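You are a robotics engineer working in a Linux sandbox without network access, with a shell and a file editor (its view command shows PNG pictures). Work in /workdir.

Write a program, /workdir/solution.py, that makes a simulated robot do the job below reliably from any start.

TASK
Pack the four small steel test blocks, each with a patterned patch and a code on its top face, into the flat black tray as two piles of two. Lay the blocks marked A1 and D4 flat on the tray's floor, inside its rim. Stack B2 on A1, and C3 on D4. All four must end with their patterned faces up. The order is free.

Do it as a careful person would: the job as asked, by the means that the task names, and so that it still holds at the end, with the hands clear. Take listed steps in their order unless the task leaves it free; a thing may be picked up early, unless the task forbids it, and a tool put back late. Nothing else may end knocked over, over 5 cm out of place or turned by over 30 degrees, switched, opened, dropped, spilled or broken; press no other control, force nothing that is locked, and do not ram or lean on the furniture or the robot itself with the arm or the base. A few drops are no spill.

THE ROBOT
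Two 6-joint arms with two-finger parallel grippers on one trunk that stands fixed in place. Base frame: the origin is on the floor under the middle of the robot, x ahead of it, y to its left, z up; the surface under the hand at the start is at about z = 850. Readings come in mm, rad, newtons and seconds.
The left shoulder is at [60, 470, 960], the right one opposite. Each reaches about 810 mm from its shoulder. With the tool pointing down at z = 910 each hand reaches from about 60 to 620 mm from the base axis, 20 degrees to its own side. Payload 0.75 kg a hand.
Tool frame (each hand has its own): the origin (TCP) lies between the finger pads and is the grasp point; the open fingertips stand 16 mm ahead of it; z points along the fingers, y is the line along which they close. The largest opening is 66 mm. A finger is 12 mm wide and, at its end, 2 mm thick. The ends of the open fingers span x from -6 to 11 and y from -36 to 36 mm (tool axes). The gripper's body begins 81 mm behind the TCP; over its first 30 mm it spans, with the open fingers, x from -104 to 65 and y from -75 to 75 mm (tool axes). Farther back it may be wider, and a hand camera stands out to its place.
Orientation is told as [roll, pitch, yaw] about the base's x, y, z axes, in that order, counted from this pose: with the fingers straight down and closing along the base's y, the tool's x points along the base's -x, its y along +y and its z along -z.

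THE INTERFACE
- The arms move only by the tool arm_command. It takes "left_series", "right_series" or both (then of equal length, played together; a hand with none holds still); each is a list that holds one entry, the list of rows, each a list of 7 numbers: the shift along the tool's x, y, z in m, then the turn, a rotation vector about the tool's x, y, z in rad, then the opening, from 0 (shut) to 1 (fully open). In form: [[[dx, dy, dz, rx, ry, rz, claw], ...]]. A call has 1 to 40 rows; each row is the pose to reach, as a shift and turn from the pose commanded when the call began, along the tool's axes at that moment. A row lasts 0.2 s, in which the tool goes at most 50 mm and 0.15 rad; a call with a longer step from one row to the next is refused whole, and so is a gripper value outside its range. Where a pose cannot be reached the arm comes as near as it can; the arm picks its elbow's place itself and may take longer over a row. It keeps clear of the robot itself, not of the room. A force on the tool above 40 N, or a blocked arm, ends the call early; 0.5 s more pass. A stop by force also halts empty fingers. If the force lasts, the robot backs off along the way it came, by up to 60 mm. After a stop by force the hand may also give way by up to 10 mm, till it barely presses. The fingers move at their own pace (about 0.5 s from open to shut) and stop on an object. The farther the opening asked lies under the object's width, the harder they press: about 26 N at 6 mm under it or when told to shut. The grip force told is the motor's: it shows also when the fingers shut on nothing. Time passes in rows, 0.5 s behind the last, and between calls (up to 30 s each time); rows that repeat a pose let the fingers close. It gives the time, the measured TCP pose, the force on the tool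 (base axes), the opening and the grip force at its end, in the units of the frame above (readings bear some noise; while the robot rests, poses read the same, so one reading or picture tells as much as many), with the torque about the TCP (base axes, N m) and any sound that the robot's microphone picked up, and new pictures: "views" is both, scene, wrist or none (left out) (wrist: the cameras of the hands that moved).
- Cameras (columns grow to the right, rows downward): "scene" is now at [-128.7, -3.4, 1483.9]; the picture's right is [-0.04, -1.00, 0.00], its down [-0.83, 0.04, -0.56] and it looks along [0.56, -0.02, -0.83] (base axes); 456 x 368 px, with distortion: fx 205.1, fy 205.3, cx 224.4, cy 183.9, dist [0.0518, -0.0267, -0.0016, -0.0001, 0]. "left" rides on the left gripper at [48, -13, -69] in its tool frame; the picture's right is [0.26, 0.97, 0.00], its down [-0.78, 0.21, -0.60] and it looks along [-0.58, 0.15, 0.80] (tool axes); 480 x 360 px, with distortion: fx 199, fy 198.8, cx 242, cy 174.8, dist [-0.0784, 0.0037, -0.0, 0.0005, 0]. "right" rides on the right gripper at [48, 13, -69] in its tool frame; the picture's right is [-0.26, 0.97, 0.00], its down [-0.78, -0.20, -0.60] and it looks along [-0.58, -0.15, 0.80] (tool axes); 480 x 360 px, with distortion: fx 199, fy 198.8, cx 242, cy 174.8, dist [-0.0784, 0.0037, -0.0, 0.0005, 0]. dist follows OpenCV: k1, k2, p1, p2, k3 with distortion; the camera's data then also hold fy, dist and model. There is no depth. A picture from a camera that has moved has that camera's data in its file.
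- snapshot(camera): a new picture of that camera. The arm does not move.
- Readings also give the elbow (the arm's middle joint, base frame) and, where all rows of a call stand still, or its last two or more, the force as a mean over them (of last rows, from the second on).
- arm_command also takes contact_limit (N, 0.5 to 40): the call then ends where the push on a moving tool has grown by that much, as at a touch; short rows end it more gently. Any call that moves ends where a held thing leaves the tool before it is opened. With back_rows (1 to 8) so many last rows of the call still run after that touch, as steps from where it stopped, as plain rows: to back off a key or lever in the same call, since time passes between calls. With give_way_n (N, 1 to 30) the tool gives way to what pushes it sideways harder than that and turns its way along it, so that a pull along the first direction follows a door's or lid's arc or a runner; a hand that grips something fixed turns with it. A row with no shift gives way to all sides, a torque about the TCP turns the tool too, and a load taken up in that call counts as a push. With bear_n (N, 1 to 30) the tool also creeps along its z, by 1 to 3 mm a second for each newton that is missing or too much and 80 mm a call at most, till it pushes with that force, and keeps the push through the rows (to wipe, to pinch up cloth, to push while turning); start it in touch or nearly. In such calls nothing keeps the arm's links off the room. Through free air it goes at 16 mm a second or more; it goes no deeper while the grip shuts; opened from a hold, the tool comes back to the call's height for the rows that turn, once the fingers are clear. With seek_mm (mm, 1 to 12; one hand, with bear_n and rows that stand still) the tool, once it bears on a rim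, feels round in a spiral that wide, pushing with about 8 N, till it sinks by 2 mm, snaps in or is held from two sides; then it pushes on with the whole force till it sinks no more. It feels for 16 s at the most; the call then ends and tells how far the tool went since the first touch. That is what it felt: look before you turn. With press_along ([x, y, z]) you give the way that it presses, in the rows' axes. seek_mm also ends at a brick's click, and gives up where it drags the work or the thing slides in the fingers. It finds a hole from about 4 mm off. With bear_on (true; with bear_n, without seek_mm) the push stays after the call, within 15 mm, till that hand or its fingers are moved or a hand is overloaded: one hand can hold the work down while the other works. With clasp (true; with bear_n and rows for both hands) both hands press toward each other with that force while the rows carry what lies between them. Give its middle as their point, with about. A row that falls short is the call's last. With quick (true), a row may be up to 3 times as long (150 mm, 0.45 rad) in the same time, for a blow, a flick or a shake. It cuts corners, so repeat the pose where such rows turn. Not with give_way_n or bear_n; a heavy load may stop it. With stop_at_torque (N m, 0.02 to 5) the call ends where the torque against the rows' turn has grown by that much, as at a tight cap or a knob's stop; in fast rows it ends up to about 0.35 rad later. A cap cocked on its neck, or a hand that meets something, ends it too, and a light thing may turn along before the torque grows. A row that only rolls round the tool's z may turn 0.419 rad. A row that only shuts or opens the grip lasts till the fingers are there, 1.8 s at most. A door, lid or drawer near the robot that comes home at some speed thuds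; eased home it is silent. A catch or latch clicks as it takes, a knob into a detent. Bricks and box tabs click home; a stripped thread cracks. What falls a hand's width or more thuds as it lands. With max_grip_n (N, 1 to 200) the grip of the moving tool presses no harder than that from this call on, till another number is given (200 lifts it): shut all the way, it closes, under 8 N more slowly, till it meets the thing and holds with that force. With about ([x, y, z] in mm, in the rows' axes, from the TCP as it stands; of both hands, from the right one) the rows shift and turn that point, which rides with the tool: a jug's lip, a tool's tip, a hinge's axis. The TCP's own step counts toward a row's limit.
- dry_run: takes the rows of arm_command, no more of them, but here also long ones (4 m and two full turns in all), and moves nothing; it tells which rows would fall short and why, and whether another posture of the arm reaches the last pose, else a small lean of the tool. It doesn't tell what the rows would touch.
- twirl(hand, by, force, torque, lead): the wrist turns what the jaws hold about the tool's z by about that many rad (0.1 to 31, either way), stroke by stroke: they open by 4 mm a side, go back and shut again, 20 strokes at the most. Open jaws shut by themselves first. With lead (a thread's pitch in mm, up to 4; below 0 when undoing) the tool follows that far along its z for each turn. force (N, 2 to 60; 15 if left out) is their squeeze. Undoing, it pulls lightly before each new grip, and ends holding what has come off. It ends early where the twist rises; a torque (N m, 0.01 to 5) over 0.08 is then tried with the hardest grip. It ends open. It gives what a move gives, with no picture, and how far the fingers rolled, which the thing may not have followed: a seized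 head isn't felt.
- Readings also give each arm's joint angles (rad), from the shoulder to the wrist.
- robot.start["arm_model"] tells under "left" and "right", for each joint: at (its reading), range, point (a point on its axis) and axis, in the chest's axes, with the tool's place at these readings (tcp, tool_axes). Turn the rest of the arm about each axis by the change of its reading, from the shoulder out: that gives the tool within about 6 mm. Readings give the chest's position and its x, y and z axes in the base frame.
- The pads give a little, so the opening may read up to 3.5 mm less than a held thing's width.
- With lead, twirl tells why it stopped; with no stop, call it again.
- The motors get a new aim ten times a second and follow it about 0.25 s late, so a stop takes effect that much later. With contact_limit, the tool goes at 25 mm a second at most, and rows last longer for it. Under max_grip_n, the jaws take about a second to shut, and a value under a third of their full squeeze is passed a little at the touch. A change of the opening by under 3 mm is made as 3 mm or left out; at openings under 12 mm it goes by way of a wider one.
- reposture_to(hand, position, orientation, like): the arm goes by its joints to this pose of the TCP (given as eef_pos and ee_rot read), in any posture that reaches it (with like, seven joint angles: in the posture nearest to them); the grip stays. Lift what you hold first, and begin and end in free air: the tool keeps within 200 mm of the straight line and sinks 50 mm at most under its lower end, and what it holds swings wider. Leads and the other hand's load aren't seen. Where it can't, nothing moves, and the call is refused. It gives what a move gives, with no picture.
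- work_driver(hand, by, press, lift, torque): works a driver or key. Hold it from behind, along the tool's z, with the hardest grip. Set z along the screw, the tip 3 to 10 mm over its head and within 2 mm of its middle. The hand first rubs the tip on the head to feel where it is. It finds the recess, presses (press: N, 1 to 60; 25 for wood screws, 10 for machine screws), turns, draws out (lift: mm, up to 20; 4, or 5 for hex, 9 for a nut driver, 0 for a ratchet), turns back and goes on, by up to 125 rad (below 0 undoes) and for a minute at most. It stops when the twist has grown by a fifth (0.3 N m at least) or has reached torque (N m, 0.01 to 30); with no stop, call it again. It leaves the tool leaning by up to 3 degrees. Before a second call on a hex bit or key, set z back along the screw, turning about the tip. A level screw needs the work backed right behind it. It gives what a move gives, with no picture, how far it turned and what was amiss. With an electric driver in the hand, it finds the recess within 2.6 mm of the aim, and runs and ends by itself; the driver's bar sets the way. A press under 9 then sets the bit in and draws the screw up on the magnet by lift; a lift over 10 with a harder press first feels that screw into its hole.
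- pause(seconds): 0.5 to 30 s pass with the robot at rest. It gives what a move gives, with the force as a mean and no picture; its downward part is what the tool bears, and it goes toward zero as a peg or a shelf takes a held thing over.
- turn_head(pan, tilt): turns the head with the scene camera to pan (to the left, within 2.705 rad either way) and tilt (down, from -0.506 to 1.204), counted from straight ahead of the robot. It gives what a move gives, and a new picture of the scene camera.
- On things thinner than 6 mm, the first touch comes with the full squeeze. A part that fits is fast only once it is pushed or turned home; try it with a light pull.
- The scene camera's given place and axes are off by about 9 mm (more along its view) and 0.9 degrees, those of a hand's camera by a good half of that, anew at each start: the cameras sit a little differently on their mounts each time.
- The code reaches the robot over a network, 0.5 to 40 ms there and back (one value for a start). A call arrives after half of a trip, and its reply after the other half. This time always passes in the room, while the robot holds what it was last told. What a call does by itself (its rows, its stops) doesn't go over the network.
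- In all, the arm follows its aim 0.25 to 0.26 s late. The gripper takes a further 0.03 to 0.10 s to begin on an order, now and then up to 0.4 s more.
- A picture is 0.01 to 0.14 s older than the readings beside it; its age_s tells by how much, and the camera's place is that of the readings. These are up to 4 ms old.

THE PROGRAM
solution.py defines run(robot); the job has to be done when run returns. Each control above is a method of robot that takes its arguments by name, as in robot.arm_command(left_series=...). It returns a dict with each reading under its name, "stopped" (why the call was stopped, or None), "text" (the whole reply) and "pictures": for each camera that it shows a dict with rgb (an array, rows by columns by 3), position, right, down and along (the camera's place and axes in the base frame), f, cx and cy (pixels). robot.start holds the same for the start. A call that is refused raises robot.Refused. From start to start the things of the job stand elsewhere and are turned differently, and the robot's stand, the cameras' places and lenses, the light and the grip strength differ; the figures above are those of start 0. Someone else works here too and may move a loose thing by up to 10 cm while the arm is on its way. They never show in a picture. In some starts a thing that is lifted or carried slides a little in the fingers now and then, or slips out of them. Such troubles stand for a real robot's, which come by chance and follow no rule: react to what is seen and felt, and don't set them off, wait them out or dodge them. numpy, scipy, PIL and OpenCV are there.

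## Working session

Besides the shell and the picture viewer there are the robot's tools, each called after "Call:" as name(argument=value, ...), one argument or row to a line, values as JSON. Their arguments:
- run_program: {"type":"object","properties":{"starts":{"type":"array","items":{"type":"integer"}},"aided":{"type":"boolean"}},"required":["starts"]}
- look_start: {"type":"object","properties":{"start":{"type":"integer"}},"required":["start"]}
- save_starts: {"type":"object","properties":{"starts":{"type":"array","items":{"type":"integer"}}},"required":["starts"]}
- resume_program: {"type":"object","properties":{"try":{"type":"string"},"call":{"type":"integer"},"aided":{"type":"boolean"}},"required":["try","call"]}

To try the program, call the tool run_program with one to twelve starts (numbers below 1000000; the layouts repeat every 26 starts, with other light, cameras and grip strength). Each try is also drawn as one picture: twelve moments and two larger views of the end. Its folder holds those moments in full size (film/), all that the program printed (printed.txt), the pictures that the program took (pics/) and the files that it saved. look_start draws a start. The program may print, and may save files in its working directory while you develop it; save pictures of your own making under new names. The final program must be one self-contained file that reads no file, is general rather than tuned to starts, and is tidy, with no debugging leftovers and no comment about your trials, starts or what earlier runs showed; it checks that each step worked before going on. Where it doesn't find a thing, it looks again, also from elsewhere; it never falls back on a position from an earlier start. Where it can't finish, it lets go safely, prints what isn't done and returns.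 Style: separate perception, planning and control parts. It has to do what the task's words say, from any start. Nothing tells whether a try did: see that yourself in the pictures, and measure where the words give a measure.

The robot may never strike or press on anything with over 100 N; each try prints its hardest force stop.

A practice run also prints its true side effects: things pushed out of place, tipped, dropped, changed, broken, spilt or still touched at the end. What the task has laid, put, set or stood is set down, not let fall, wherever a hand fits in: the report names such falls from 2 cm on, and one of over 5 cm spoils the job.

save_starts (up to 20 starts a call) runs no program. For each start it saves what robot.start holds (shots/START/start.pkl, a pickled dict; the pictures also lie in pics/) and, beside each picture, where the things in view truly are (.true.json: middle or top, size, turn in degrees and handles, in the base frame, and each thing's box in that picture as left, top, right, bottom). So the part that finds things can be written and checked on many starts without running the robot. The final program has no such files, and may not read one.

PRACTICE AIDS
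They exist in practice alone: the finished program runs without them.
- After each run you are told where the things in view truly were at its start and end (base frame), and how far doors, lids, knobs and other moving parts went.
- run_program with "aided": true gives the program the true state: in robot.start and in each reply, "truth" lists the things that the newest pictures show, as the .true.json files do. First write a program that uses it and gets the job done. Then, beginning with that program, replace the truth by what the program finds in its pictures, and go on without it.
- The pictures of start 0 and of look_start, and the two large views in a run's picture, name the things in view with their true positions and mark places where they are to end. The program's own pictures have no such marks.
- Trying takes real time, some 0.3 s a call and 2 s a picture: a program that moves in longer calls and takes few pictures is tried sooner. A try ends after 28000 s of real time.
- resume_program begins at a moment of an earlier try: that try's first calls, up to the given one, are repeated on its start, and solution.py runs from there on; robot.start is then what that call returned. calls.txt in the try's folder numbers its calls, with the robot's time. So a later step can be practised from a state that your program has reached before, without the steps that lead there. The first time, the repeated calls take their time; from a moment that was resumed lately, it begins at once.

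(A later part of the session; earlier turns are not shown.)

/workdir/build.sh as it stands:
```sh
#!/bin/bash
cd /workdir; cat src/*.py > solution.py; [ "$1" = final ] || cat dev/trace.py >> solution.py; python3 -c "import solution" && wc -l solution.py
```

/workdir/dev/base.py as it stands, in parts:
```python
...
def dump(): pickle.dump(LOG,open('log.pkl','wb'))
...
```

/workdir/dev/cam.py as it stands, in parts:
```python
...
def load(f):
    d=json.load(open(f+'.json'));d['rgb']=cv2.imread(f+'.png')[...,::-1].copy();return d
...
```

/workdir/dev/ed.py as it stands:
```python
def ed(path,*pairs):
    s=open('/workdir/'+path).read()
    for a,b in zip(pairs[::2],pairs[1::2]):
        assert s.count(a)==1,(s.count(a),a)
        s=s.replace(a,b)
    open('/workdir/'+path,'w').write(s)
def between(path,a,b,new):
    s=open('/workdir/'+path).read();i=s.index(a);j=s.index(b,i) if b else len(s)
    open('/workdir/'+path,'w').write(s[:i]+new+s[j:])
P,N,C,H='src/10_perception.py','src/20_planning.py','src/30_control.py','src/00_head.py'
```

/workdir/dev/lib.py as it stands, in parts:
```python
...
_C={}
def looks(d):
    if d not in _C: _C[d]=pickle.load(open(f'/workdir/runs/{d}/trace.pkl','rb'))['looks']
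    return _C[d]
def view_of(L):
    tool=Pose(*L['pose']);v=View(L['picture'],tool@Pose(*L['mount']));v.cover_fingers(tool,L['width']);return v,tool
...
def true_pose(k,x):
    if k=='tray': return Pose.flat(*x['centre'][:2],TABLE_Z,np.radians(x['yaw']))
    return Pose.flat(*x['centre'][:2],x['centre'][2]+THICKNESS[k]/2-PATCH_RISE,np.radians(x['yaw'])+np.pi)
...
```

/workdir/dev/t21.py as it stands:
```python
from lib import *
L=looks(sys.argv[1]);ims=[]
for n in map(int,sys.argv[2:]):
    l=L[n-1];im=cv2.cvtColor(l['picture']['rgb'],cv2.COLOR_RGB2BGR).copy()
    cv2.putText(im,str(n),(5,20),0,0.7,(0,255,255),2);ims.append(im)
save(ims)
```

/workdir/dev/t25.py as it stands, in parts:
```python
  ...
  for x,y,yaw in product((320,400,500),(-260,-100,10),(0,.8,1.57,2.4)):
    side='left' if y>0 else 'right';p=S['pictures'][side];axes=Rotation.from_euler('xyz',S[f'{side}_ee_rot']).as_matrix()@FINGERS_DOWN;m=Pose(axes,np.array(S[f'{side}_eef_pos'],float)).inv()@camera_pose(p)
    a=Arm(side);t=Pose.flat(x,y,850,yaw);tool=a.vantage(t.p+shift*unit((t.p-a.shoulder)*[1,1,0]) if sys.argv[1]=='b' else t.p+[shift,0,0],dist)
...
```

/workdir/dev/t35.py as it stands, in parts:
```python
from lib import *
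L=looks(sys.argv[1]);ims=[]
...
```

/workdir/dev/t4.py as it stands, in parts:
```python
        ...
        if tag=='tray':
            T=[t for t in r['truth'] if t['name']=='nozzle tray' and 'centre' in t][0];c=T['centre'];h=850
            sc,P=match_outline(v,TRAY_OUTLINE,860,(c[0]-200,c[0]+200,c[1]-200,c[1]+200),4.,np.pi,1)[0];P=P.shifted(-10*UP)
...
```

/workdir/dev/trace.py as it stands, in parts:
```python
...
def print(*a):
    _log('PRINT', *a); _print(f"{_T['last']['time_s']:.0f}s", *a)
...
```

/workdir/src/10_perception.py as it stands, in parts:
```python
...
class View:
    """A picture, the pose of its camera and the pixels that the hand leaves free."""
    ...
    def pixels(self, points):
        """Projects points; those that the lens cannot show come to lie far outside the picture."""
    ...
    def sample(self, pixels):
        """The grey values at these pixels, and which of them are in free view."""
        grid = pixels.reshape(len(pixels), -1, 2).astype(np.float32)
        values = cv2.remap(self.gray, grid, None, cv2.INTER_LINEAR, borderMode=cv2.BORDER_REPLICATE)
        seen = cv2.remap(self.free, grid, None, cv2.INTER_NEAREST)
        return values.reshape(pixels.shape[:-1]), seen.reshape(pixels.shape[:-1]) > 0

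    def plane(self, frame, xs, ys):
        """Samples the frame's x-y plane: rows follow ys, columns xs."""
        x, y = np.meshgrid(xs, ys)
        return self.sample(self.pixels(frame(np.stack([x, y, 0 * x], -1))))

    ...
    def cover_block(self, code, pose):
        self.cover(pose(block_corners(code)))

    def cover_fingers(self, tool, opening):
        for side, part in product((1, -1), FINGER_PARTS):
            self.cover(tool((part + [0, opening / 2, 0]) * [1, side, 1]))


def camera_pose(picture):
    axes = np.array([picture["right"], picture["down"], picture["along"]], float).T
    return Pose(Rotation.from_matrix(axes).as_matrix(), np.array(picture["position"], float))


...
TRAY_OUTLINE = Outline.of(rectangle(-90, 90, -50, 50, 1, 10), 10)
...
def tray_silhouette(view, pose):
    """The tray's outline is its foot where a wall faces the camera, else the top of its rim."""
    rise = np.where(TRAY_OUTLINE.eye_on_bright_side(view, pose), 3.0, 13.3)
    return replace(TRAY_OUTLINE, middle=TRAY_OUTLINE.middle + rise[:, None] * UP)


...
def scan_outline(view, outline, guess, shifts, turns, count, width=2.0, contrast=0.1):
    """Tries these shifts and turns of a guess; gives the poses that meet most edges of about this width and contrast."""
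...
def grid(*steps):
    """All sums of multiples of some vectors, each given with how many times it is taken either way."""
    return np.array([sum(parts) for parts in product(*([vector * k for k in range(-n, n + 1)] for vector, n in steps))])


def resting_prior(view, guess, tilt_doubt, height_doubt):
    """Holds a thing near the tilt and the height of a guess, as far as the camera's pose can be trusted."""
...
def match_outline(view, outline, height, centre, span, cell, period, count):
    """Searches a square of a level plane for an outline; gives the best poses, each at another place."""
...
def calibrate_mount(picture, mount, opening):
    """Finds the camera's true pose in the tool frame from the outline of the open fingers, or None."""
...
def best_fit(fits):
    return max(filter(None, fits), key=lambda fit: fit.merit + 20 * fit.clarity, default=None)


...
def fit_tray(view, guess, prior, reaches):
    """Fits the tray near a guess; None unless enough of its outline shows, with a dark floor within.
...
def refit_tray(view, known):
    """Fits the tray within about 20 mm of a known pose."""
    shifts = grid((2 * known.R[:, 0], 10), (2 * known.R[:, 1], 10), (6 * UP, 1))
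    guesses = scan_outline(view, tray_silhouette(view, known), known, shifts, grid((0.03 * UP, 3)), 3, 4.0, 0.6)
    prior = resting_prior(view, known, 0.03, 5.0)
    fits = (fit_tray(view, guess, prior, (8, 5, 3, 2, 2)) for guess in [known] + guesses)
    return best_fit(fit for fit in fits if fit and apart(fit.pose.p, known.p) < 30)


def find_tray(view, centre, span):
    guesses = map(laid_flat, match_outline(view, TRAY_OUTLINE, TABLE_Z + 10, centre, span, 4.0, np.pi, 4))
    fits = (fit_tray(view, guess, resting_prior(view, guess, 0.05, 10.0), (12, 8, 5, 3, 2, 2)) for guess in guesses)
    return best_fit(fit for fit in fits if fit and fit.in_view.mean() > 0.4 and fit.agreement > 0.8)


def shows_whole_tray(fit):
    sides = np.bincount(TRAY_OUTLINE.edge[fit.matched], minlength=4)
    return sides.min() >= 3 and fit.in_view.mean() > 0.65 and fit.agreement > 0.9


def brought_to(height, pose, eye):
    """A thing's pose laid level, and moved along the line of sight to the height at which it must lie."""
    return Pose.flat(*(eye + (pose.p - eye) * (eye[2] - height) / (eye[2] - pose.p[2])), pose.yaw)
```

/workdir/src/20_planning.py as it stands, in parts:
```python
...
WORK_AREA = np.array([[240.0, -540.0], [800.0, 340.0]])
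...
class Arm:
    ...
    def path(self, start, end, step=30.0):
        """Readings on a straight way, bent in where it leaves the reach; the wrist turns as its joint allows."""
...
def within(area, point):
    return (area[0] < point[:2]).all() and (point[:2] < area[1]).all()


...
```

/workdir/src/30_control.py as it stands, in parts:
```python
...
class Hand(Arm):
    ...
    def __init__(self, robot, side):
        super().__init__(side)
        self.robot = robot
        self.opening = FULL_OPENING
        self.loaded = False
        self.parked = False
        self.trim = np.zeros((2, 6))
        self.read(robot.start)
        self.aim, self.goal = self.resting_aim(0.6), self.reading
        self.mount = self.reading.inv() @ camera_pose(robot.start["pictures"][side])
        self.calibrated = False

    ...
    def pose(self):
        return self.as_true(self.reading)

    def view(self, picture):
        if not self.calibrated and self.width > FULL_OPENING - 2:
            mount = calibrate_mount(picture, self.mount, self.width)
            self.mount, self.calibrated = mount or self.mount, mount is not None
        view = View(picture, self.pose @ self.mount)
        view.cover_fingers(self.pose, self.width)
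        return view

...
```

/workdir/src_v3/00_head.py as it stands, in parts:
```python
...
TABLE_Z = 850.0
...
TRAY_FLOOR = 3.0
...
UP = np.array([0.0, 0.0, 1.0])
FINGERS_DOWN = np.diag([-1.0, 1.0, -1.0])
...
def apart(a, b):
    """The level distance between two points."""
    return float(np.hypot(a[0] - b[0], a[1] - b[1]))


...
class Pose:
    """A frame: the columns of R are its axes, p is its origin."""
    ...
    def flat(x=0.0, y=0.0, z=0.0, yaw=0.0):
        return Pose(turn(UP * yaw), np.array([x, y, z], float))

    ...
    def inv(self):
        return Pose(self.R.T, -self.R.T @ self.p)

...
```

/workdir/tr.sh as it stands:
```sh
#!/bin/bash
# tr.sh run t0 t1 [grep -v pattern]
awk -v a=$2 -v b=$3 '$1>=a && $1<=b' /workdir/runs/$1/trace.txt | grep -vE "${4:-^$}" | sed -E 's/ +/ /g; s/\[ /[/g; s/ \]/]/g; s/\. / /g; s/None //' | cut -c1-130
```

View /workdir/view/a.png

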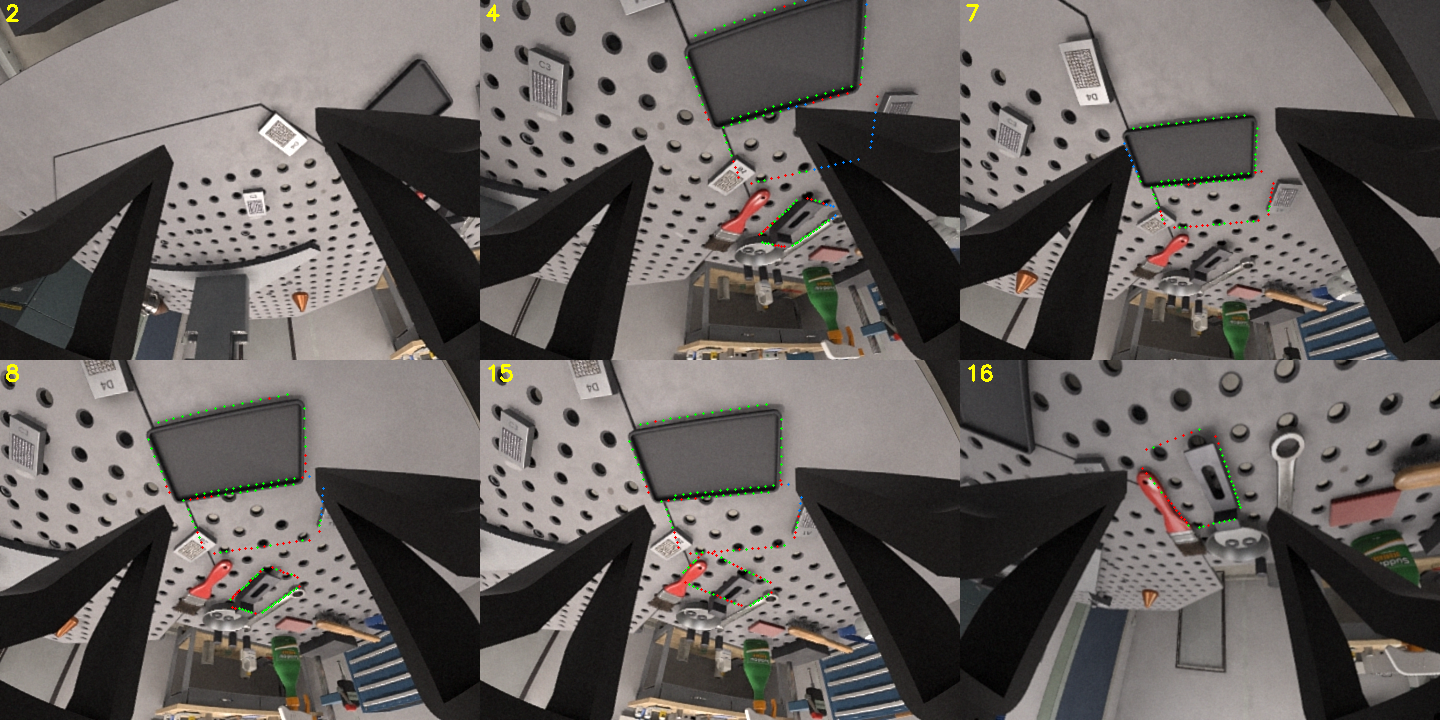

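```bash
cd /workdir && PYTHONPATH=dev python3 - <<'E'
from ed import *
ed(P,'''    guesses = scan_outline(view, tray_silhouette(view, known), known, shifts, grid((0.03 * UP, 3)), 3, 4.0, 0.6)
''','''    width = np.clip(2.2 * view.lens["f"] / np.linalg.norm(known.p - view.pose.p), 1.8, 4.0)
    guesses = scan_outline(view, tray_silhouette(view, known), known, shifts, grid((0.03 * UP, 3)), 3, width, 0.6)
''')
E
cd dev; cat > t23.py <<'E'
"""tray search statistics: true and false fits"""
from lib import *
import json,glob,os
def stats(v,f):
    fl,seen=v.plane(f.pose@Pose.flat(z=3),np.linspace(-75,75,16),np.linspace(-35,35,8))
    O=tray_silhouette(v,f.pose)
    out,s2=v.sample(v.pixels(f.pose(O.middle+8*O.bright))[:,None]);ref=np.median(out[s2])
    r=fl[seen]/ref
    return dict(v=f.in_view.mean(),a=f.agreement,d=f.distance,z=f.pose.p[2]-850,t=np.degrees(f.pose.tilt),floor=np.percentile(r,[10,50,90]) if len(r) else np.zeros(3),sides=np.bincount(TRAY_OUTLINE.edge[f.matched], minlength=4),cl=f.clarity,p=f.pose.p)
R=[]
def report(tag,v,c,truth):
    done=[];T=Pose.flat(*truth['centre'][:2],850,np.radians(truth['yaw']))
    vis=v.sample(v.pixels(T(TRAY_OUTLINE.middle+7*UP))[:,None])[1].mean();hit=False
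    for g in map(laid_flat, match_outline(v, TRAY_OUTLINE, TABLE_Z + 10, c, 300, 4.0, np.pi, 4)):
        f=fit_tray(v,g,resting_prior(v,g,0.05,10.0),(12,8,5,3,2,2))
        if not f or f.in_view.mean()<.4 or not within(WORK_AREA,f.pose.p) or any(apart(f.pose.p,p)<20 for p in done): continue
        done.append(f.pose.p);f2=best_fit([f,refit_tray(v,f.pose)]);ok=apart(f.pose.p,T.p)<45;hit|=ok
        R.append(dict(tag=tag,true=ok,first=stats(v,f),second=stats(v,f2),vis=vis))
    if not hit and vis>.8: R.append(dict(tag=tag,true=None,vis=vis,d=np.linalg.norm(T.p-v.pose.p),off=apart(T.p,c)))
half=int(sys.argv[1])
for s in range(half,26,2):
    S=pickle.load(open(f'/workdir/shots/{s}/start.pkl','rb'))
    T=json.load(open(f'/workdir/shots/{s}/pics/000_scene.true.json'));T=T['things'] if isinstance(T,dict) else T
    tr=[x for x in T if x['name']=='nozzle tray' and 'centre' in x]
    for side in('left','right')*bool(tr):
        p=S['pictures'][side];axes=Rotation.from_euler('xyz',S[f'{side}_ee_rot']).as_matrix()@FINGERS_DOWN;tool=Pose(axes,np.array(S[f'{side}_eef_pos'],float))
        m=tool.inv()@camera_pose(p);m=calibrate_mount(p,m,66.) or m
        v=View(p,tool@m);v.cover_fingers(tool,66.);report(f'{s}{side[0]}',v,tool.p+[100,0,0],tr[0])
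for d in sorted(os.listdir('/workdir/runs'))[half::2]:
    if not os.path.exists(f'/workdir/runs/{d}/trace.pkl'): continue
    Ls=looks(d)
    for L in Ls:
        if 'held' in L or L['n']<3 or 'mount' not in L or 'pose' not in L: continue
        tr=next((M['truth']['tray'] for M in Ls[L['n']-1:] if 'tray' in M['truth']),None)
        v,tool=view_of(L)
        if tool.p[2]<985 or not tr: continue
        for k,x in L['truth'].items():
            if k!='tray': v.cover_block(k,true_pose(k,x))
        report(f"{d}:{L['n']}",v,L.get('spot',tool.p),tr)
    _C.clear()
pickle.dump(R,open(f'/tmp/trays{half}.pkl','wb'))
E
sed -i 's/^from lib import \*/from lib import *\nfrom lib import _C/' t23.py; export OMP_NUM_THREADS=1 OPENBLAS_NUM_THREADS=1; time (python3 t23.py 0 & python3 t23.py 1; wait)
cat > t36.py <<'E'
import pickle,numpy as np
np.set_printoptions(precision=2,suppress=True,linewidth=170)
R=sum((pickle.load(open(f'/tmp/trays{h}.pkl','rb')) for h in(0,1)),[])
def s(x): return f"v{x['v']:.2f} a{x['a']:.2f} d{x['d']:.0f} z{x['z']:.0f} t{x['t']:.1f} cl{x['cl']:.2f} {x['sides']} fl{x['floor']}"
print('true',sum(r['true'] is not None and bool(r['true']) for r in R))
for r in R:
    if r['true'] is None: print('MISS',r['tag'],f"vis {r['vis']:.2f} d {r['d']:.0f} off {r['off']:.0f}")
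for r in R:
    if r['true'] is not None and not r['true']: print('F',r['tag'],r['second']['p'][:2].round(),s(r['second']),f"a1 {r['first']['a']:.2f}")
for r in R:
    if r['true'] and r['vis']>.75 and min(r['second']['a'],r['first']['a'])<.9: print('T',r['tag'],s(r['second']),f"a1 {r['first']['a']:.2f}")
E
python3 t36.py
```

```text
true 154
MISS 014_start17:7 vis 0.90 d 298 off 110
F 007_start3:22 [ 284. -171.] v0.54 a0.85 d211 z3 t5.0 cl0.35 [ 0  8  3 11] fl[0.24 0.48 0.68] a1 0.81
F 014_start4:5 [689. 168.] v0.79 a0.76 d507 z-17 t2.8 cl0.36 [ 1  4 12 12] fl[0.3  0.72 1.15] a1 0.72
F 015_start17:4 [501. -10.] v0.56 a0.81 d282 z20 t3.5 cl0.36 [ 3  0  4 15] fl[1.31 1.99 2.08] a1 0.81
F 015_start17:15 [491.   6.] v0.73 a0.71 d299 z19 t3.3 cl0.38 [ 3  0  8 14] fl[0.92 1.11 1.17] a1 0.71
F 015_start17:38 [687. 137.] v0.94 a0.78 d454 z-9 t3.6 cl0.49 [ 3  6 11 15] fl[0.24 0.54 0.99] a1 0.78
F 015_start2:35 [670. 160.] v1.00 a0.71 d471 z-12 t3.2 cl0.55 [ 3  6 10 15] fl[0.27 0.59 1.06] a1 0.71
F 014_start17:4 [702. 157.] v0.88 a0.74 d499 z-22 t4.7 cl0.41 [ 2  5 10 14] fl[0.2  0.54 1.05] a1 0.74
F 014_start17:4 [502. -10.] v0.54 a0.77 d283 z19 t3.3 cl0.50 [ 3  0  2 15] fl[1.37 2.06 2.13] a1 0.81
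F 014_start17:16 [496.  -0.] v0.71 a0.71 d301 z20 t3.1 cl0.37 [ 3  0  7 14] fl[0.91 1.11 1.17] a1 0.71
F 014_start17:29 [685. 136.] v0.96 a0.72 d449 z-10 t3.2 cl0.50 [ 4  5  9 15] fl[0.23 0.53 0.95] a1 0.72
T 6r v0.88 a0.90 d358 z7 t11.0 cl0.64 [ 8  6  8 16] fl[0.53 0.57 0.59] a1 0.88
T 008_start18:30 v0.85 a0.85 d224 z-1 t1.0 cl0.45 [ 8  7  6 14] fl[0.31 0.43 0.52] a1 0.85
T 013_start18:10 v0.83 a0.70 d228 z-0 t2.3 cl0.47 [ 0  3 13 12] fl[0.46 0.52 1.07] a1 0.70
T 015_start17:4 v0.83 a0.82 d252 z8 t1.9 cl0.57 [ 6  8 12  7] fl[0.53 0.57 0.59] a1 0.79
T 015_start17:8 v1.00 a0.81 d267 z5 t5.3 cl0.55 [ 5  5 14 15] fl[0.56 0.59 0.61] a1 0.79
T 015_start17:15 v1.00 a0.96 d277 z-2 t3.5 cl0.42 [ 8  8 14 16] fl[0.58 0.62 0.64] a1 0.85
T 014_start1:3 v1.00 a0.98 d280 z-3 t4.1 cl0.52 [ 7  8 16 16] fl[0.55 0.58 0.6 ] a1 0.88
T 014_start17:4 v0.85 a0.95 d256 z5 t2.7 cl0.53 [ 8  8 11 12] fl[0.54 0.58 0.61] a1 0.79
T 014_start17:10 v0.98 a0.85 d269 z6 t4.1 cl0.58 [ 8  6 10 16] fl[0.56 0.58 0.61] a1 0.83
T 014_start17:21 v0.96 a0.74 d214 z-0 t7.2 cl0.44 [ 8  8  2 16] fl[0.53 0.59 0.62] a1 0.74
T 015_start11:24 v0.81 a0.85 d222 z-1 t5.2 cl0.54 [ 8  8  5 12] fl[0.41 0.53 0.57] a1 0.85
real	1m7.824s
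user	2m7.511s
sys	0m6.190s
```

```bash
cd /workdir && PYTHONPATH=dev python3 - <<'E'
from ed import *
between(P,'def find_tray(','def brought_to','''def has_dark_floor(view, fit, share):
    """Whether at least this share of the tray's floor, as far as it shows, is darker than the table round it."""
    floor, seen = view.plane(fit.pose @ Pose.flat(z=TRAY_FLOOR), np.linspace(-75, 75, 16), np.linspace(-35, 35, 8))
    table = view.sample(view.pixels(fit.pose(TRAY_OUTLINE.middle + 12 * TRAY_OUTLINE.bright))[fit.matched, None])[0]
    return (floor[seen] < 0.8 * np.median(table)).sum() > share * seen.sum()


def find_tray(view, centre, span):
    guesses = map(laid_flat, match_outline(view, TRAY_OUTLINE, TABLE_Z + 10, centre, span, 4.0, np.pi, 4))
    fits = (fit_tray(view, guess, resting_prior(view, guess, 0.05, 10.0), (12, 8, 5, 3, 2, 2)) for guess in guesses)
    fit = best_fit(fit for fit in fits if fit and fit.in_view.mean() > 0.4
                   and has_dark_floor(view, fit, 0.3 if fit.agreement > 0.8 else 0.9))
    return fit and best_fit([fit, refit_tray(view, fit.pose)])


def shows_whole_tray(view, fit):
    sides = np.bincount(TRAY_OUTLINE.edge[fit.matched], minlength=4)
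    return sides.min() >= 3 and fit.in_view.mean() > 0.65 and (fit.agreement > 0.9 or has_dark_floor(view, fit, 0.9))


''')
ed(C,'shows_whole_tray(fit)','shows_whole_tray(view, fit)')
E
./build.sh; cd dev; python3 t31.py | tail -1
```

```text
1696 solution.py
45 none 5 rms [10.1  2.6  1.4] mean [-0.7 -0.  -0.5] max [63.5  7.8  2.9] 16s
```

Call:
run_program(
  starts=[5,8,12,14,15,21],
  aided=true,
)

```text
start 5: the program ran to its end; ended at 290 s after 168 calls; force stops 0; side effects: none; picture: runs/016_start5/film.png
truly, at the start (base frame, mm): clad test coupon middle [356.0, 130.0, 857.0], turned -174.0 degrees; nozzle tray top [336.0, -104.0, 853.0], turned 149.0 degrees; clad test coupon middle [350.0, -382.0, 858.0], turned 111.0 degrees; clad test coupon middle [526.0, 40.0, 858.0], turned 12.0 degrees; clad test coupon middle [588.0, -134.0, 857.0], turned 25.0 degrees; nozzle tray middle [336.0, -104.0, 857.0], turned 151.0 degrees; black strap clamp middle [656.0, 60.0, 871.0], turned -86.0 degrees
truly, at the end (base frame, mm): clad test coupon middle [302.0, -84.0, 861.0], turned 62.0 degrees; nozzle tray top [337.0, -105.0, 853.0], turned 150.0 degrees; clad test coupon middle [376.0, -120.0, 862.0], turned -119.0 degrees; clad test coupon middle [305.0, -84.0, 876.0], turned -118.0 degrees; clad test coupon middle [379.0, -120.0, 878.0], turned 63.0 degrees; safety goggles middle [560.0, 470.0, 887.0], turned -80.0 degrees; nozzle tray middle [337.0, -105.0, 857.0], turned 152.0 degrees; wire brush middle [670.0, 400.0, 870.0], turned -87.0 degrees
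44s B2 is not where it was seen
125s A1 was not borne at the expected height
134s A1 was not borne at the expected height
147s A1 was not borne at the expected height
285s Done: B2 lies on A1 and C3 on D4, in the tray.

start 8: the program ran to its end; ended at 202 s after 115 calls; force stops 0; side effects: none; picture: runs/016_start8/film.png
truly, at the start (base frame, mm): clad test coupon middle [401.0, 56.0, 857.0], turned 93.0 degrees; nozzle tray top [350.0, -178.0, 853.0], turned 73.0 degrees; clad test coupon middle [403.0, -400.0, 858.0], turned 131.0 degrees; clad test coupon middle [609.0, -145.0, 858.0], turned 163.0 degrees; clad test coupon middle [560.0, -420.0, 857.0], turned -88.0 degrees; nozzle tray middle [350.0, -178.0, 857.0], turned 75.0 degrees; black strap clamp middle [656.0, 60.0, 871.0], turned -86.0 degrees
truly, at the end (base frame, mm): clad test coupon middle [362.0, -141.0, 861.0], turned -15.0 degrees; nozzle tray top [350.0, -178.0, 853.0], turned 73.0 degrees; clad test coupon middle [339.0, -221.0, 862.0], turned 165.0 degrees; clad test coupon middle [363.0, -139.0, 876.0], turned 165.0 degrees; clad test coupon middle [339.0, -217.0, 878.0], turned 166.0 degrees; safety goggles middle [560.0, 470.0, 887.0], turned -80.0 degrees; nozzle tray middle [350.0, -178.0, 857.0], turned 75.0 degrees; wire brush middle [670.0, 400.0, 870.0], turned -87.0 degrees
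197s Done: B2 lies on A1 and C3 on D4, in the tray.

start 12: the program ran to its end; ended at 244 s after 133 calls; force stops 0; side effects: none; picture: runs/016_start12/film.png
truly, at the start (base frame, mm): clad test coupon middle [406.0, 63.0, 857.0], turned 67.0 degrees; nozzle tray top [410.0, -118.0, 853.0], turned 40.0 degrees; clad test coupon middle [320.0, -318.0, 858.0], turned 75.0 degrees; clad test coupon middle [583.0, -88.0, 858.0], turned 118.0 degrees; clad test coupon middle [590.0, -286.0, 857.0], turned -162.0 degrees; nozzle tray middle [410.0, -118.0, 857.0], turned 42.0 degrees; black strap clamp middle [656.0, 110.0, 871.0], turned -86.0 degrees
truly, at the end (base frame, mm): clad test coupon middle [438.0, -93.0, 861.0], turned 130.0 degrees; nozzle tray top [409.0, -118.0, 853.0], turned 40.0 degrees; clad test coupon middle [379.0, -145.0, 862.0], turned 132.0 degrees; clad test coupon middle [439.0, -94.0, 876.0], turned -50.0 degrees; clad test coupon middle [375.0, -143.0, 878.0], turned -47.0 degrees; safety goggles middle [560.0, 520.0, 887.0], turned -80.0 degrees; wire brush middle [670.0, 450.0, 870.0], turned -87.0 degrees; nozzle tray middle [409.0, -118.0, 857.0], turned 42.0 degrees
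58s B2 is not where it was seen
238s Done: B2 lies on A1 and C3 on D4, in the tray.

start 14: the program ran to its end; ended at 958 s after 451 calls; force stops 0; side effects: nozzle tray was pushed out of place; picture: runs/016_start14/film.png
truly, at the start (base frame, mm): clad test coupon middle [390.0, 189.0, 857.0], turned 58.0 degrees; nozzle tray top [390.0, -96.0, 853.0], turned -32.0 degrees; clad test coupon middle [368.0, -297.0, 858.0], turned 36.0 degrees; clad test coupon middle [499.0, 63.0, 858.0], turned -41.0 degrees; clad test coupon middle [616.0, -264.0, 857.0], turned 27.0 degrees; nozzle tray middle [390.0, -96.0, 857.0], turned -30.0 degrees; black strap clamp middle [656.0, 160.0, 871.0], turned -86.0 degrees; dusting brush middle [728.0, 68.0, 858.0], turned 0.0 degrees
truly, at the end (base frame, mm): clad test coupon middle [311.0, -243.0, 861.0], turned 4.0 degrees; nozzle tray top [314.0, -177.0, 853.0], turned -86.0 degrees; clad test coupon middle [305.0, -156.0, 862.0], turned -2.0 degrees; clad test coupon middle [491.0, -176.0, 858.0], turned -146.0 degrees; clad test coupon middle [668.0, -219.0, 857.0], turned 30.0 degrees; safety goggles middle [560.0, 570.0, 887.0], turned -80.0 degrees; nozzle tray middle [314.0, -177.0, 857.0], turned -84.0 degrees; wire brush middle [670.0, 500.0, 870.0], turned -87.0 degrees
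143s C3 lies otherwise than planned for
215s the goal of B2 is not free or beyond reach
952s Not done: A1, D4, B2, C3 not seen packed (too many steps failed).

start 15: the program ran to its end; ended at 506 s after 229 calls; force stops 0; side effects: coupon tipped; picture: runs/016_start15/film.png
truly, at the start (base frame, mm): clad test coupon middle [468.0, 143.0, 857.0], turned 4.0 degrees; nozzle tray top [461.0, -149.0, 853.0], turned 54.0 degrees; clad test coupon middle [447.0, -330.0, 858.0], turned -31.0 degrees; clad test coupon middle [618.0, -161.0, 858.0], turned -26.0 degrees; clad test coupon middle [575.0, -414.0, 857.0], turned -65.0 degrees; nozzle tray middle [461.0, -149.0, 857.0], turned 56.0 degrees
truly, at the end (base frame, mm): clad test coupon middle [482.0, -114.0, 861.0], turned 145.0 degrees; nozzle tray top [461.0, -149.0, 853.0], turned 54.0 degrees; clad test coupon middle [438.0, -184.0, 862.0], turned -34.0 degrees; clad test coupon middle [470.0, -154.0, 866.0], turned -33.0 degrees; clad test coupon middle [440.0, -185.0, 878.0], turned -34.0 degrees; safety goggles middle [610.0, 470.0, 887.0], turned -80.0 degrees; nozzle tray middle [461.0, -149.0, 857.0], turned 56.0 degrees
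truly, parts that move: gauge lifting lever turns from 0 (shut) to 60 (open) degrees: 60 at the start, 60 to 60 on the way, 60 at the end; gauge plunger slides from 0 (shut) to 40 (open) mm: 35.1 at the start, 35.1 to 35.1 on the way, 35.1 at the end; degreaser bottle trigger turns from 0 (shut) to 20 (open) degrees: -0 at the start, -0 to -0 on the way, -0 at the end
116s a block slipped from the left hand
214s a block slipped from the right hand
271s a block slipped from the right hand
500s Not done: B2 not seen packed (not found: B2).

start 21: the program ran to its end; ended at 294 s after 178 calls; force stops 0; side effects: none; picture: runs/016_start21/film.png
truly, at the start (base frame, mm): clad test coupon middle [391.0, 143.0, 857.0], turned -124.0 degrees; nozzle tray top [403.0, -220.0, 853.0], turned 166.0 degrees; clad test coupon middle [427.0, -412.0, 858.0], turned 118.0 degrees; clad test coupon middle [472.0, 35.0, 858.0], turned -96.0 degrees; clad test coupon middle [660.0, -175.0, 857.0], turned 46.0 degrees; nozzle tray middle [403.0, -220.0, 857.0], turned 168.0 degrees; black strap clamp middle [656.0, 60.0, 871.0], turned -86.0 degrees; dusting brush middle [728.0, -32.0, 858.0], turned 0.0 degrees; 22 mm spanner middle [735.0, 148.0, 856.0], turned 0.0 degrees
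truly, at the end (base frame, mm): clad test coupon middle [366.0, -210.0, 861.0], turned -101.0 degrees; nozzle tray top [403.0, -220.0, 853.0], turned 166.0 degrees; clad test coupon middle [442.0, -226.0, 862.0], turned -101.0 degrees; clad test coupon middle [365.0, -204.0, 876.0], turned -101.0 degrees; clad test coupon middle [442.0, -223.0, 878.0], turned 78.0 degrees; safety goggles middle [560.0, 470.0, 887.0], turned -80.0 degrees; nozzle tray middle [403.0, -220.0, 857.0], turned 168.0 degrees; wire brush middle [670.0, 400.0, 870.0], turned -87.0 degrees
truly, parts that move: gauge lifting lever turns from 0 (shut) to 60 (open) degrees: 60 at the start, 60 to 60 on the way, 60 at the end
288s Done: B2 lies on A1 and C3 on D4, in the tray.
```

```bash
cd /workdir && grep -E "TAKE|DRAG|SLIDE|PLACED|PRINT|END" runs/016_start14/trace.txt | sed -E 's/ +/ /g' | cut -c1-130 | head -24; ./tr.sh 016_start14 195 250 "crept|level"
```

```text
 20.9 TAKE D4 right lean 0 [ 357.8 -277.8 865.5] y-146.3 t0.0
 52.6 PLACED D4 True off [-1.1 0.9 -1.2] y-0.0 t3.6 ([354.0, -75.0, 862.0], 60.0, 0)
 52.6 TAKE A1 left lean 0 [396. 192. 862.5] y-123.8 t0.0
 92.6 PLACED A1 False off [ -99.5 -103.1 -3. ] y33.4 t0.0 ([314.0, 69.0, 857.0], 92.0, 0)
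 92.6 TAKE A1 right lean 15 [316.6 69. 862.5] y-89.6 t0.0
 129.0 PLACED A1 True off [ 0.8 -1.1 1. ] y0.0 t1.8 ([422.0, -115.0, 861.0], 60.0, 0)
 129.0 TAKE C3 right lean 10 [ 612.2 -273.2 863.5] y-157.1 t0.0
 143.2 PRINT C3 lies otherwise than planned for
 143.2 TAKE B2 left lean 15 [499.1 57.1 864.5] y135.6 t0.0
 187.0 PLACED B2 False off [ 94.4 187.6 -18. ] y3.6 t0.0 ([318.0, 69.0, 858.0], -117.0, 0)
 187.0 TAKE B2 right lean 15 [319.4 69.7 864.5] y60.6 t0.0
 215.3 PRINT the goal of B2 is not free or beyond reach
 233.6 PLACED B2 False off None ([491.0, -176.0, 858.0], -146.0, 0)
 233.6 SLIDE A1 right hook lean 10 [-10.7 -10.5 -0. ] [ 424.3 -111. 866.5] y-123.5 t0.0
 259.9 SLIDE A1 right hook lean 10 [-10.7 -10.6 -0. ] [ 414.7 -119. 862.5] y-122.3 t0.0
 291.2 SLIDE A1 right hook lean 10 [-10.5 -10.7 -0. ] [ 404.4 -121.2 862.5] y-124.7 t0.0
 323.8 SLIDE A1 right hook lean 10 [-10.5 -10.7 -0. ] [ 398.3 -125. 862.5] y-127.0 t0.0
 356.6 SLIDE A1 right hook lean 10 [-10.5 -10.7 -0. ] [ 393.9 -129.8 862.5] y-129.3 t0.0
 389.8 SLIDE A1 right hook lean 10 [-10.5 -10.7 -0. ] [ 388.5 -132.8 862.5] y-131.6 t0.0
 422.3 SLIDE A1 right hook lean 10 [-10.5 -10.8 -0. ] [ 380.9 -140.1 862.5] y-134.7 t0.0
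 454.8 SLIDE A1 right hook lean 10 [-10.3 -10.9 -0. ] [ 371.3 -142.7 862.5] y-138.0 t0.0
 484.1 SLIDE A1 right hook lean 10 [-10.4 -10.8 -0. ] [ 366.5 -150.7 862.5] y-140.3 t0.0
 511.8 SLIDE A1 right hook lean 10 [-10.4 -10.8 -0. ] [ 361.1 -157.3 862.5] y-142.5 t0.0
 539.0 SLIDE A1 right hook lean 10 [-10.4 -10.8 -0. ] [ 356. -160.2 862.5] y-144.8 t0.0
 198.3 move l [300 470 1060.] err [-1.8 0.8 0.1] [-0.7 -0.2 -0.2] span 380 F 9 Fz -8
 202.2 move r [308.1 49.6 959.] err [-4.1 -0.6 -2.1] [-0.8 0.1 0.] span 550 F 26 Fz -6
 202.9 look 24 r [304.1 49.5 956.7] 
 202.9 block B2 [316.3 72.1 867.1] y60.1 t0.3 view 1.00 agr 0.94 r ([318.0, 69.0, 858.0], -117.0, 0)
 205.6 move r [312.7 66 901.] err [-1.4 0.5 0.4] [-0.2 0.2 0.1] span 552 F 25 Fz -2
 206.3 look 25 r [311.5 67.3 901.1] 
 206.3 block B2 [316 73.2 864.9] y60.1 t0.3 view 1.00 agr 0.83 r ([318.0, 69.0, 858.0], -117.0, 0)
 208.4 move r [316.1 73.2 882.1] err [0.7 1.1 -0.2] [0.1 -0.4 0.1] span 554 F 25 Fz -1
 209.1 move r [316.1 73.2 872.1] err [0.3 1 -0.8] [0.4 -0.3 0.2] span 550 F 9 Fz 6
 210.5 taken [316.4 73.8 870.2] 39.5 33.1 ([318.0, 69.0, 858.0], -117.0, 0)
 210.5 LINEUP B2 [425 -111.9 882.5] y56.9 t0.0
 211.8 move r L [316.4 73.9 904.1] err [2.1 0.4 -0.2] [0.1 -0.3 0.2] span 560 F 14 Fz -14
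 214.6 move r L [462.9 -136.2 908.3] err [0.8 3 3.] [0.2 0.1 0.2] span 491 F 22 Fz -6
 215.3 look 26 r [463.5 -133.5 911.1] 
 215.3 held [-0.3 0.1 -2.5] [-0.5 0.6 0.1]
 215.3 refit A1 A1 [423.8 -111 867.3] y-123.5 t0.6 view 0.56 agr 1.00 ([422.0, -115.0, 861.0], 60.0, 0)
 215.3 tray [742.6 178.2 841.3] y169.8 t3.7 view 0.96 agr 0.78 ([389.0, -95.0, 857.0], -30.0, 0)
 215.3 PRINT the goal of B2 is not free or beyond reach
 221.1 move r L [490.5 -174.7 901.5] err [-3.5 -1 -1.5] [-0.4 0.3 0.5] span 480 F 20 Fz -3
 221.8 look 27 r [487 -176.1 899.9] 
 221.8 held [-0.2 -0.2 0.4] [0.7 0.1 -0.1]
 221.8 SET B2 relay [490 -175 864.5] y30.0 t0.0 tool [490.2 -174.7 869.9]
 223.2 move r L [490.2 -174.7 896.9] err [0.4 0.9 2.7] [0.3 -0.1 -0.2] span 480 F 19 Fz -2
 224.1 move r L [490.2 -174.7 881.9] err [0.4 -2.1 -0.8] [0.1 0.3 -0.1] span 476 F 7 Fz 4
 224.8 move r Lo [490.2 -174.7 879.4] err [0.7 -1.6 -1.3] [0.2 0.2 -0.] span 475 F 6 Fz 3
 225.5 move r Lo [490.2 -174.7 876.9] err [0.7 -1.6 -0.9] [0.2 0.2 -0.] span 475 F 6 Fz 4
 226.3 move r Lo [490.2 -174.7 874.4] err [1 -1.4 -1.5] [0.2 0.2 -0.] span 474 F 6 Fz 4
 227.0 move r Lo [490.2 -174.7 871.9] err [1.1 -1.5 -1.5] [0.2 0.2 -0.2] span 474 F 5 Fz 3
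 227.7 move r Lo [490.2 -174.7 869.4] err [1.6 -1.1 0.] [0.3 0.1 -0.1] span 474 F 6 Fz 5
 228.4 move r Lo [490.2 -174.7 866.9] err [2 -0.9 2.2] [0.4 -0 -0.1] span 473 F 14 Fz 10
 229.1 move r Lo [490.2 -174.7 864.4] err [2.5 -0.6 4.6] [0.5 -0.3 -0.1] span 473 F 15 Fz 12
 229.1 letgo at [492.7 -175.3 869.]
 231.8 move r [484.9 -180.1 903.4] err [-1.3 -0.6 -1.6] [-0.1 0.2 0.1] span 471 F 19 Fz -3
 232.9 move r [467 -191.5 975.3] err [1.4 0.4 1.6] [-0.2 -0 -0.4] span 480 F 10 Fz -9
 233.6 look 28 r [468.1 -191.5 977.5] 
 233.6 block B2 [493 -175.7 862.2] y30.3 t0.6 view 1.00 agr 1.00 r ([491.0, -176.0, 858.0], -146.0, 0)
 233.6 PLACED B2 False off ([491.0, -176.0, 858.0], -146.0, 0)
 233.6 SLIDE A1 right hook lean 10 [-10.7 -10.5 -0.] [424.3 -111 866.5] y-123.5 t0.0
 244.5 move r [417.2 -118 964.3] err [-0.2 -1.3 -1.4] [0 0.3 -0.3] span 500 F 22 Fz -6
 245.2 look 29 r [417 -118.5 962.9] 
 245.2 block A1 [420.5 -112.4 867.5] y-122.9 t0.2 view 1.00 agr 1.00 r ([422.0, -115.0, 861.0], 60.0, 0)
 245.2 block [361 -57.5 869.1] y57.5 t3.0 view 1.00 agr 0.85 
 248.2 move r [420.7 -112.4 901.2] err [-1.6 1.1 -1.1] [-0.2 0.2 -0.1] span 486 F 8 Fz 6
 248.9 look 30 r [419 -111.3 899.1] 
 248.9 block A1 [421.4 -112.4 862.6] y-123.4 t0.4 view 1.00 agr 1.00 r ([422.0, -115.0, 861.0], 60.0, 0)
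 248.9 block [355.4 -67.6 865.5] y-124.1 t0.1 view 0.77 agr 0.97 
```

View /workdir/runs/016_start14/film.png

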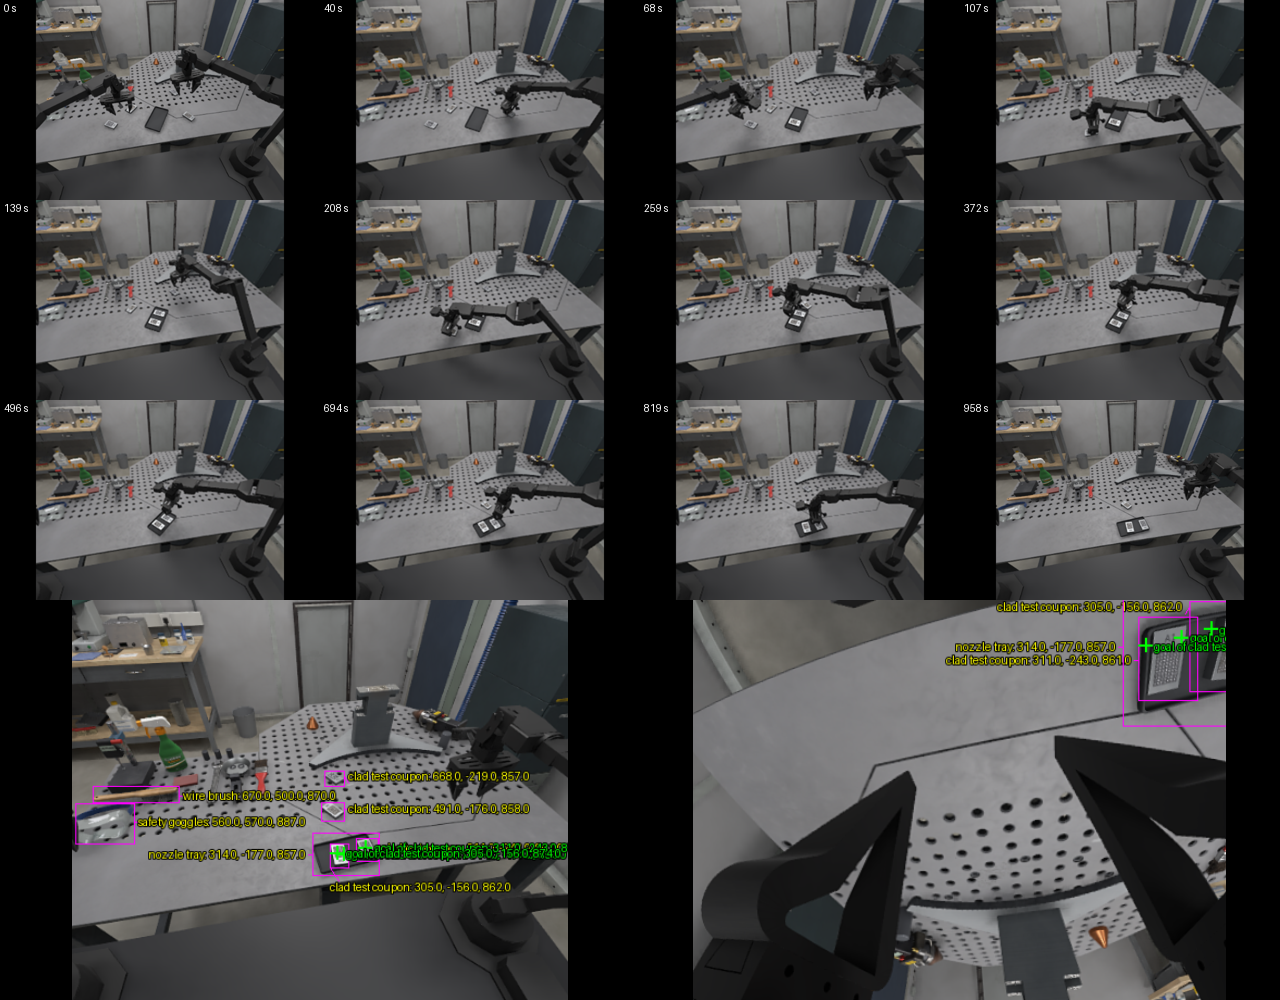

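```bash
cd /workdir && grep -E "TAKE|DRAG|SLIDE|PLACED|PRINT|END|taken|held" runs/016_start15/trace.txt | sed -E 's/ +/ /g' | cut -c1-130 | head -40; ./tr.sh 016_start15 255 300 "crept|level"
```

```text
 27.4 SLIDE B2 right hook lean 37 [-107.1 -105. -0. ] [ 618.7 -154.7 864.5] y154.0 t0.0
 55.0 TAKE D4 right lean 0 [ 447.2 -323. 865.5] y147.6 t0.0
 76.3 taken [ 450.6 -331. 869.3] 39.6 33.3 ([446.0, -331.0, 859.0], -31.0, 0)
 80.2 held [-0.1 0. -2.6] [0.7 0.8 0.4]
 90.9 PLACED D4 True off [-2.2 2. -3.4] y-0.1 t4.8 ([438.0, -185.0, 862.0], -34.0, 0)
 90.9 TAKE A1 left lean 10 [464.5 135.6 862.5] y-178.0 t0.0
 112.3 taken [469.8 139.3 870.4] 39.6 33.2 ([469.0, 145.0, 857.0], 4.0, 0)
 116.3 PRINT a block slipped from the left hand
 121.3 TAKE A1 left lean 10 [390.7 73.4 862.5] y146.1 t0.0
 140.1 taken [401.5 78.1 870.5] 39.6 32.9 ([402.0, 85.0, 857.0], -32.0, 0)
 144.8 held [ 0.1 0.3 -2.5] [0.5 1.2 0.5]
 155.7 PLACED A1 False off [ -0.1 201.5 -3. ] y34.8 t0.0 ([320.0, 6.0, 857.0], -87.0, 0)
 155.7 TAKE A1 right lean 5 [317.2 -0.5 862.5] y91.1 t0.0
 176.0 taken [318.8 15.2 869.7] 39.6 32.2 ([320.0, 6.0, 857.0], -87.0, 0)
 183.2 held [ 0.2 -0.3 -2.3] [-0.7 0.4 0.1]
 194.4 PLACED A1 True off [-1.2 3.5 0.2] y-0.7 t0.9 ([482.0, -114.0, 861.0], 146.0, 0)
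 194.4 TAKE C3 right lean 0 [ 570.9 -406.8 863.5] y114.8 t0.0
 210.1 taken [ 575.6 -417.2 868.4] 39.6 32.8 ([574.0, -415.0, 858.0], -64.0, 0)
 213.5 PRINT a block slipped from the right hand
 219.2 TAKE C3 right lean 0 [ 535.4 -362.8 863.5] y122.5 t0.0
 236.1 taken [ 535.6 -368.3 868.9] 39.6 33.0 ([533.0, -367.0, 858.0], -57.0, 0)
 240.4 held [-0. 0.1 -2.6] [ 1. 0.9 -0.1]
 253.1 PLACED C3 True off [-1.7 -0.7 0.7] y-0.1 t2.5 ([440.0, -185.0, 878.0], -34.0, 0)
 253.1 TAKE B2 right lean 0 [ 514.3 -243.9 864.5] y133.6 t0.0
 267.6 taken [ 515.5 -247.1 869.5] 39.6 32.9 ([512.0, -247.0, 858.0], -46.0, 0)
 271.4 PRINT a block slipped from the right hand
 500.1 PRINT Not done: B2 not seen packed (not found: B2).
 506.1 END cpu 209 looks 69
 257.5 move r [516.7 -246.3 960.4] err [-0.8 1 0.1] [0 0.1 -0.1] span 541 F 25 Fz -5
 258.3 look 33 r [516.4 -245.4 960.7] 
 258.3 block B2 [514.2 -245.2 861.1] y133.8 t2.4 view 1.00 agr 1.00 r ([513.0, -246.0, 858.0], -46.0, 0)
 258.3 tray [462.1 -147.3 849.8] y56.0 t0.2 view 0.31 agr 1.00 ([461.0, -149.0, 857.0], 56.0, 0)
 261.9 move r [513.2 -245.2 900.4] err [0 -1.2 0.9] [-0.4 0.1 -0.2] span 515 F 7 Fz 6
 262.6 look 34 r [513 -246.6 900.4] 
 262.6 block B2 [513 -243.2 867.1] y134.5 t2.0 view 1.00 agr 0.96 r ([513.0, -246.0, 858.0], -46.0, 0)
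 262.6 tray [454.8 -147.3 851.1] y56.6 t1.3 view 0.25 agr 1.00 ([461.0, -149.0, 857.0], 56.0, 0)
 265.4 move r [515.7 -246.7 880.4] err [0.6 -0.7 0.3] [-0.3 -0.3 0.2] span 511 F 7 Fz 6
 266.1 move r [515.7 -246.7 870.4] err [0.4 -0.5 -0.3] [-0 0.1 -0.] span 509 F 7 Fz 6
 267.6 taken [515.5 -247.1 869.5] 39.6 32.9 ([512.0, -247.0, 858.0], -46.0, 0)
 267.6 LINEUP B2 [485.4 -109.4 881.7] y145.4 t0.0
 269.1 move r L [515.5 -247.1 918.5] err [0.9 -0.2 2.7] [0.1 -0.3 0.3] span 521 F 13 Fz -13
 271.4 move r [462.6 -148.4 921.5] err [0.2 1.6 5.1] [0.2 -0.6 -0.] span 530 F 1 Fz -0
 271.4 PRINT a block slipped from the right hand
 274.5 move r [462.8 -146.8 1000.] err [-0.5 -0.4 2.7] [0.4 0 0.1] span 559 F 11 Fz -10
 275.2 look 35 r [462.7 -146.9 1004.3] 
 275.2 block A1 [481.1 -112.1 864.1] y-34.9 t3.6 view 1.00 agr 1.00 r ([482.0, -114.0, 861.0], 145.0, 0)
 275.2 block C3 [438.1 -183 884.3] y145.3 t5.7 view 1.00 agr 0.98 r ([440.0, -185.0, 878.0], -34.0, 0)
 275.2 tray [458.2 -148.3 850.3] y55.8 t2.3 view 0.73 agr 0.94 ([461.0, -149.0, 857.0], 56.0, 0)
 282.6 move r [392.8 -146.8 1000.] err [1.5 0.3 2.6] [0.3 -0.6 0.1] span 519 F 23 Fz 4
 283.3 look 36 r [393.1 -147.3 1002.] 
 283.3 block C3 [442 -179 881.1] y145.6 t1.6 view 1.00 agr 1.00 r ([440.0, -185.0, 878.0], -34.0, 0)
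 283.3 tray [461.4 -143.1 848.8] y56.0 t0.7 view 0.83 agr 0.97 ([461.0, -149.0, 857.0], 56.0, 0)
 289.8 move r [516.7 -157.8 998.7] err [-1.5 -0.8 0.1] [0.5 0.5 0.2] span 572 F 30 Fz -9
 290.5 look 37 r [516.7 -159 999.3] 
 290.5 block A1 [483.8 -107.9 866.8] y-34.5 t3.0 view 1.00 agr 0.98 r ([482.0, -114.0, 861.0], 145.0, 0)
 290.5 tray [461.1 -144.4 852.] y55.5 t0.3 view 0.60 agr 0.97 ([461.0, -149.0, 857.0], 56.0, 0)
 295.3 move r [466.7 -140.7 1039.2] err [1.7 -1.1 1.3] [0.2 -0.2 -0.4] span 573 F 10 Fz -10
 296.0 look 38 r [467.7 -141.8 1041.2] 
 296.0 block A1 [483.7 -109 864.6] y-35.2 t2.5 view 1.00 agr 1.00 r ([482.0, -114.0, 861.0], 145.0, 0)
 296.0 block C3 [440.1 -179.8 881.4] y144.8 t4.6 view 0.94 agr 1.00 r ([440.0, -185.0, 878.0], -34.0, 0)
 296.0 tray [461 -144.4 849.7] y55.3 t1.4 view 0.69 agr 0.91 ([461.0, -149.0, 857.0], 56.0, 0)
```

```bash
cd /workdir/dev && python3 t21.py 016_start15 35 36 37 38; grep -n -B1 -A3 "27[01]\." ../runs/016_start15/calls.txt | cut -c1-260 | head -20; ls ../runs/016_start15; cat ../runs/016_start15/printed.txt | tail -3
```

```text
154-154 269.1 s arm_command
155:155 271.4 s arm_command
156-156 274.5 s arm_command
157-157 275.2 s arm_command
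158-158 282.6 s arm_command
calls.txt
film
film.png
pics
printed.txt
solution.py
trace.pkl
trace.txt
214s a block slipped from the right hand
271s a block slipped from the right hand
500s Not done: B2 not seen packed (not found: B2).
```

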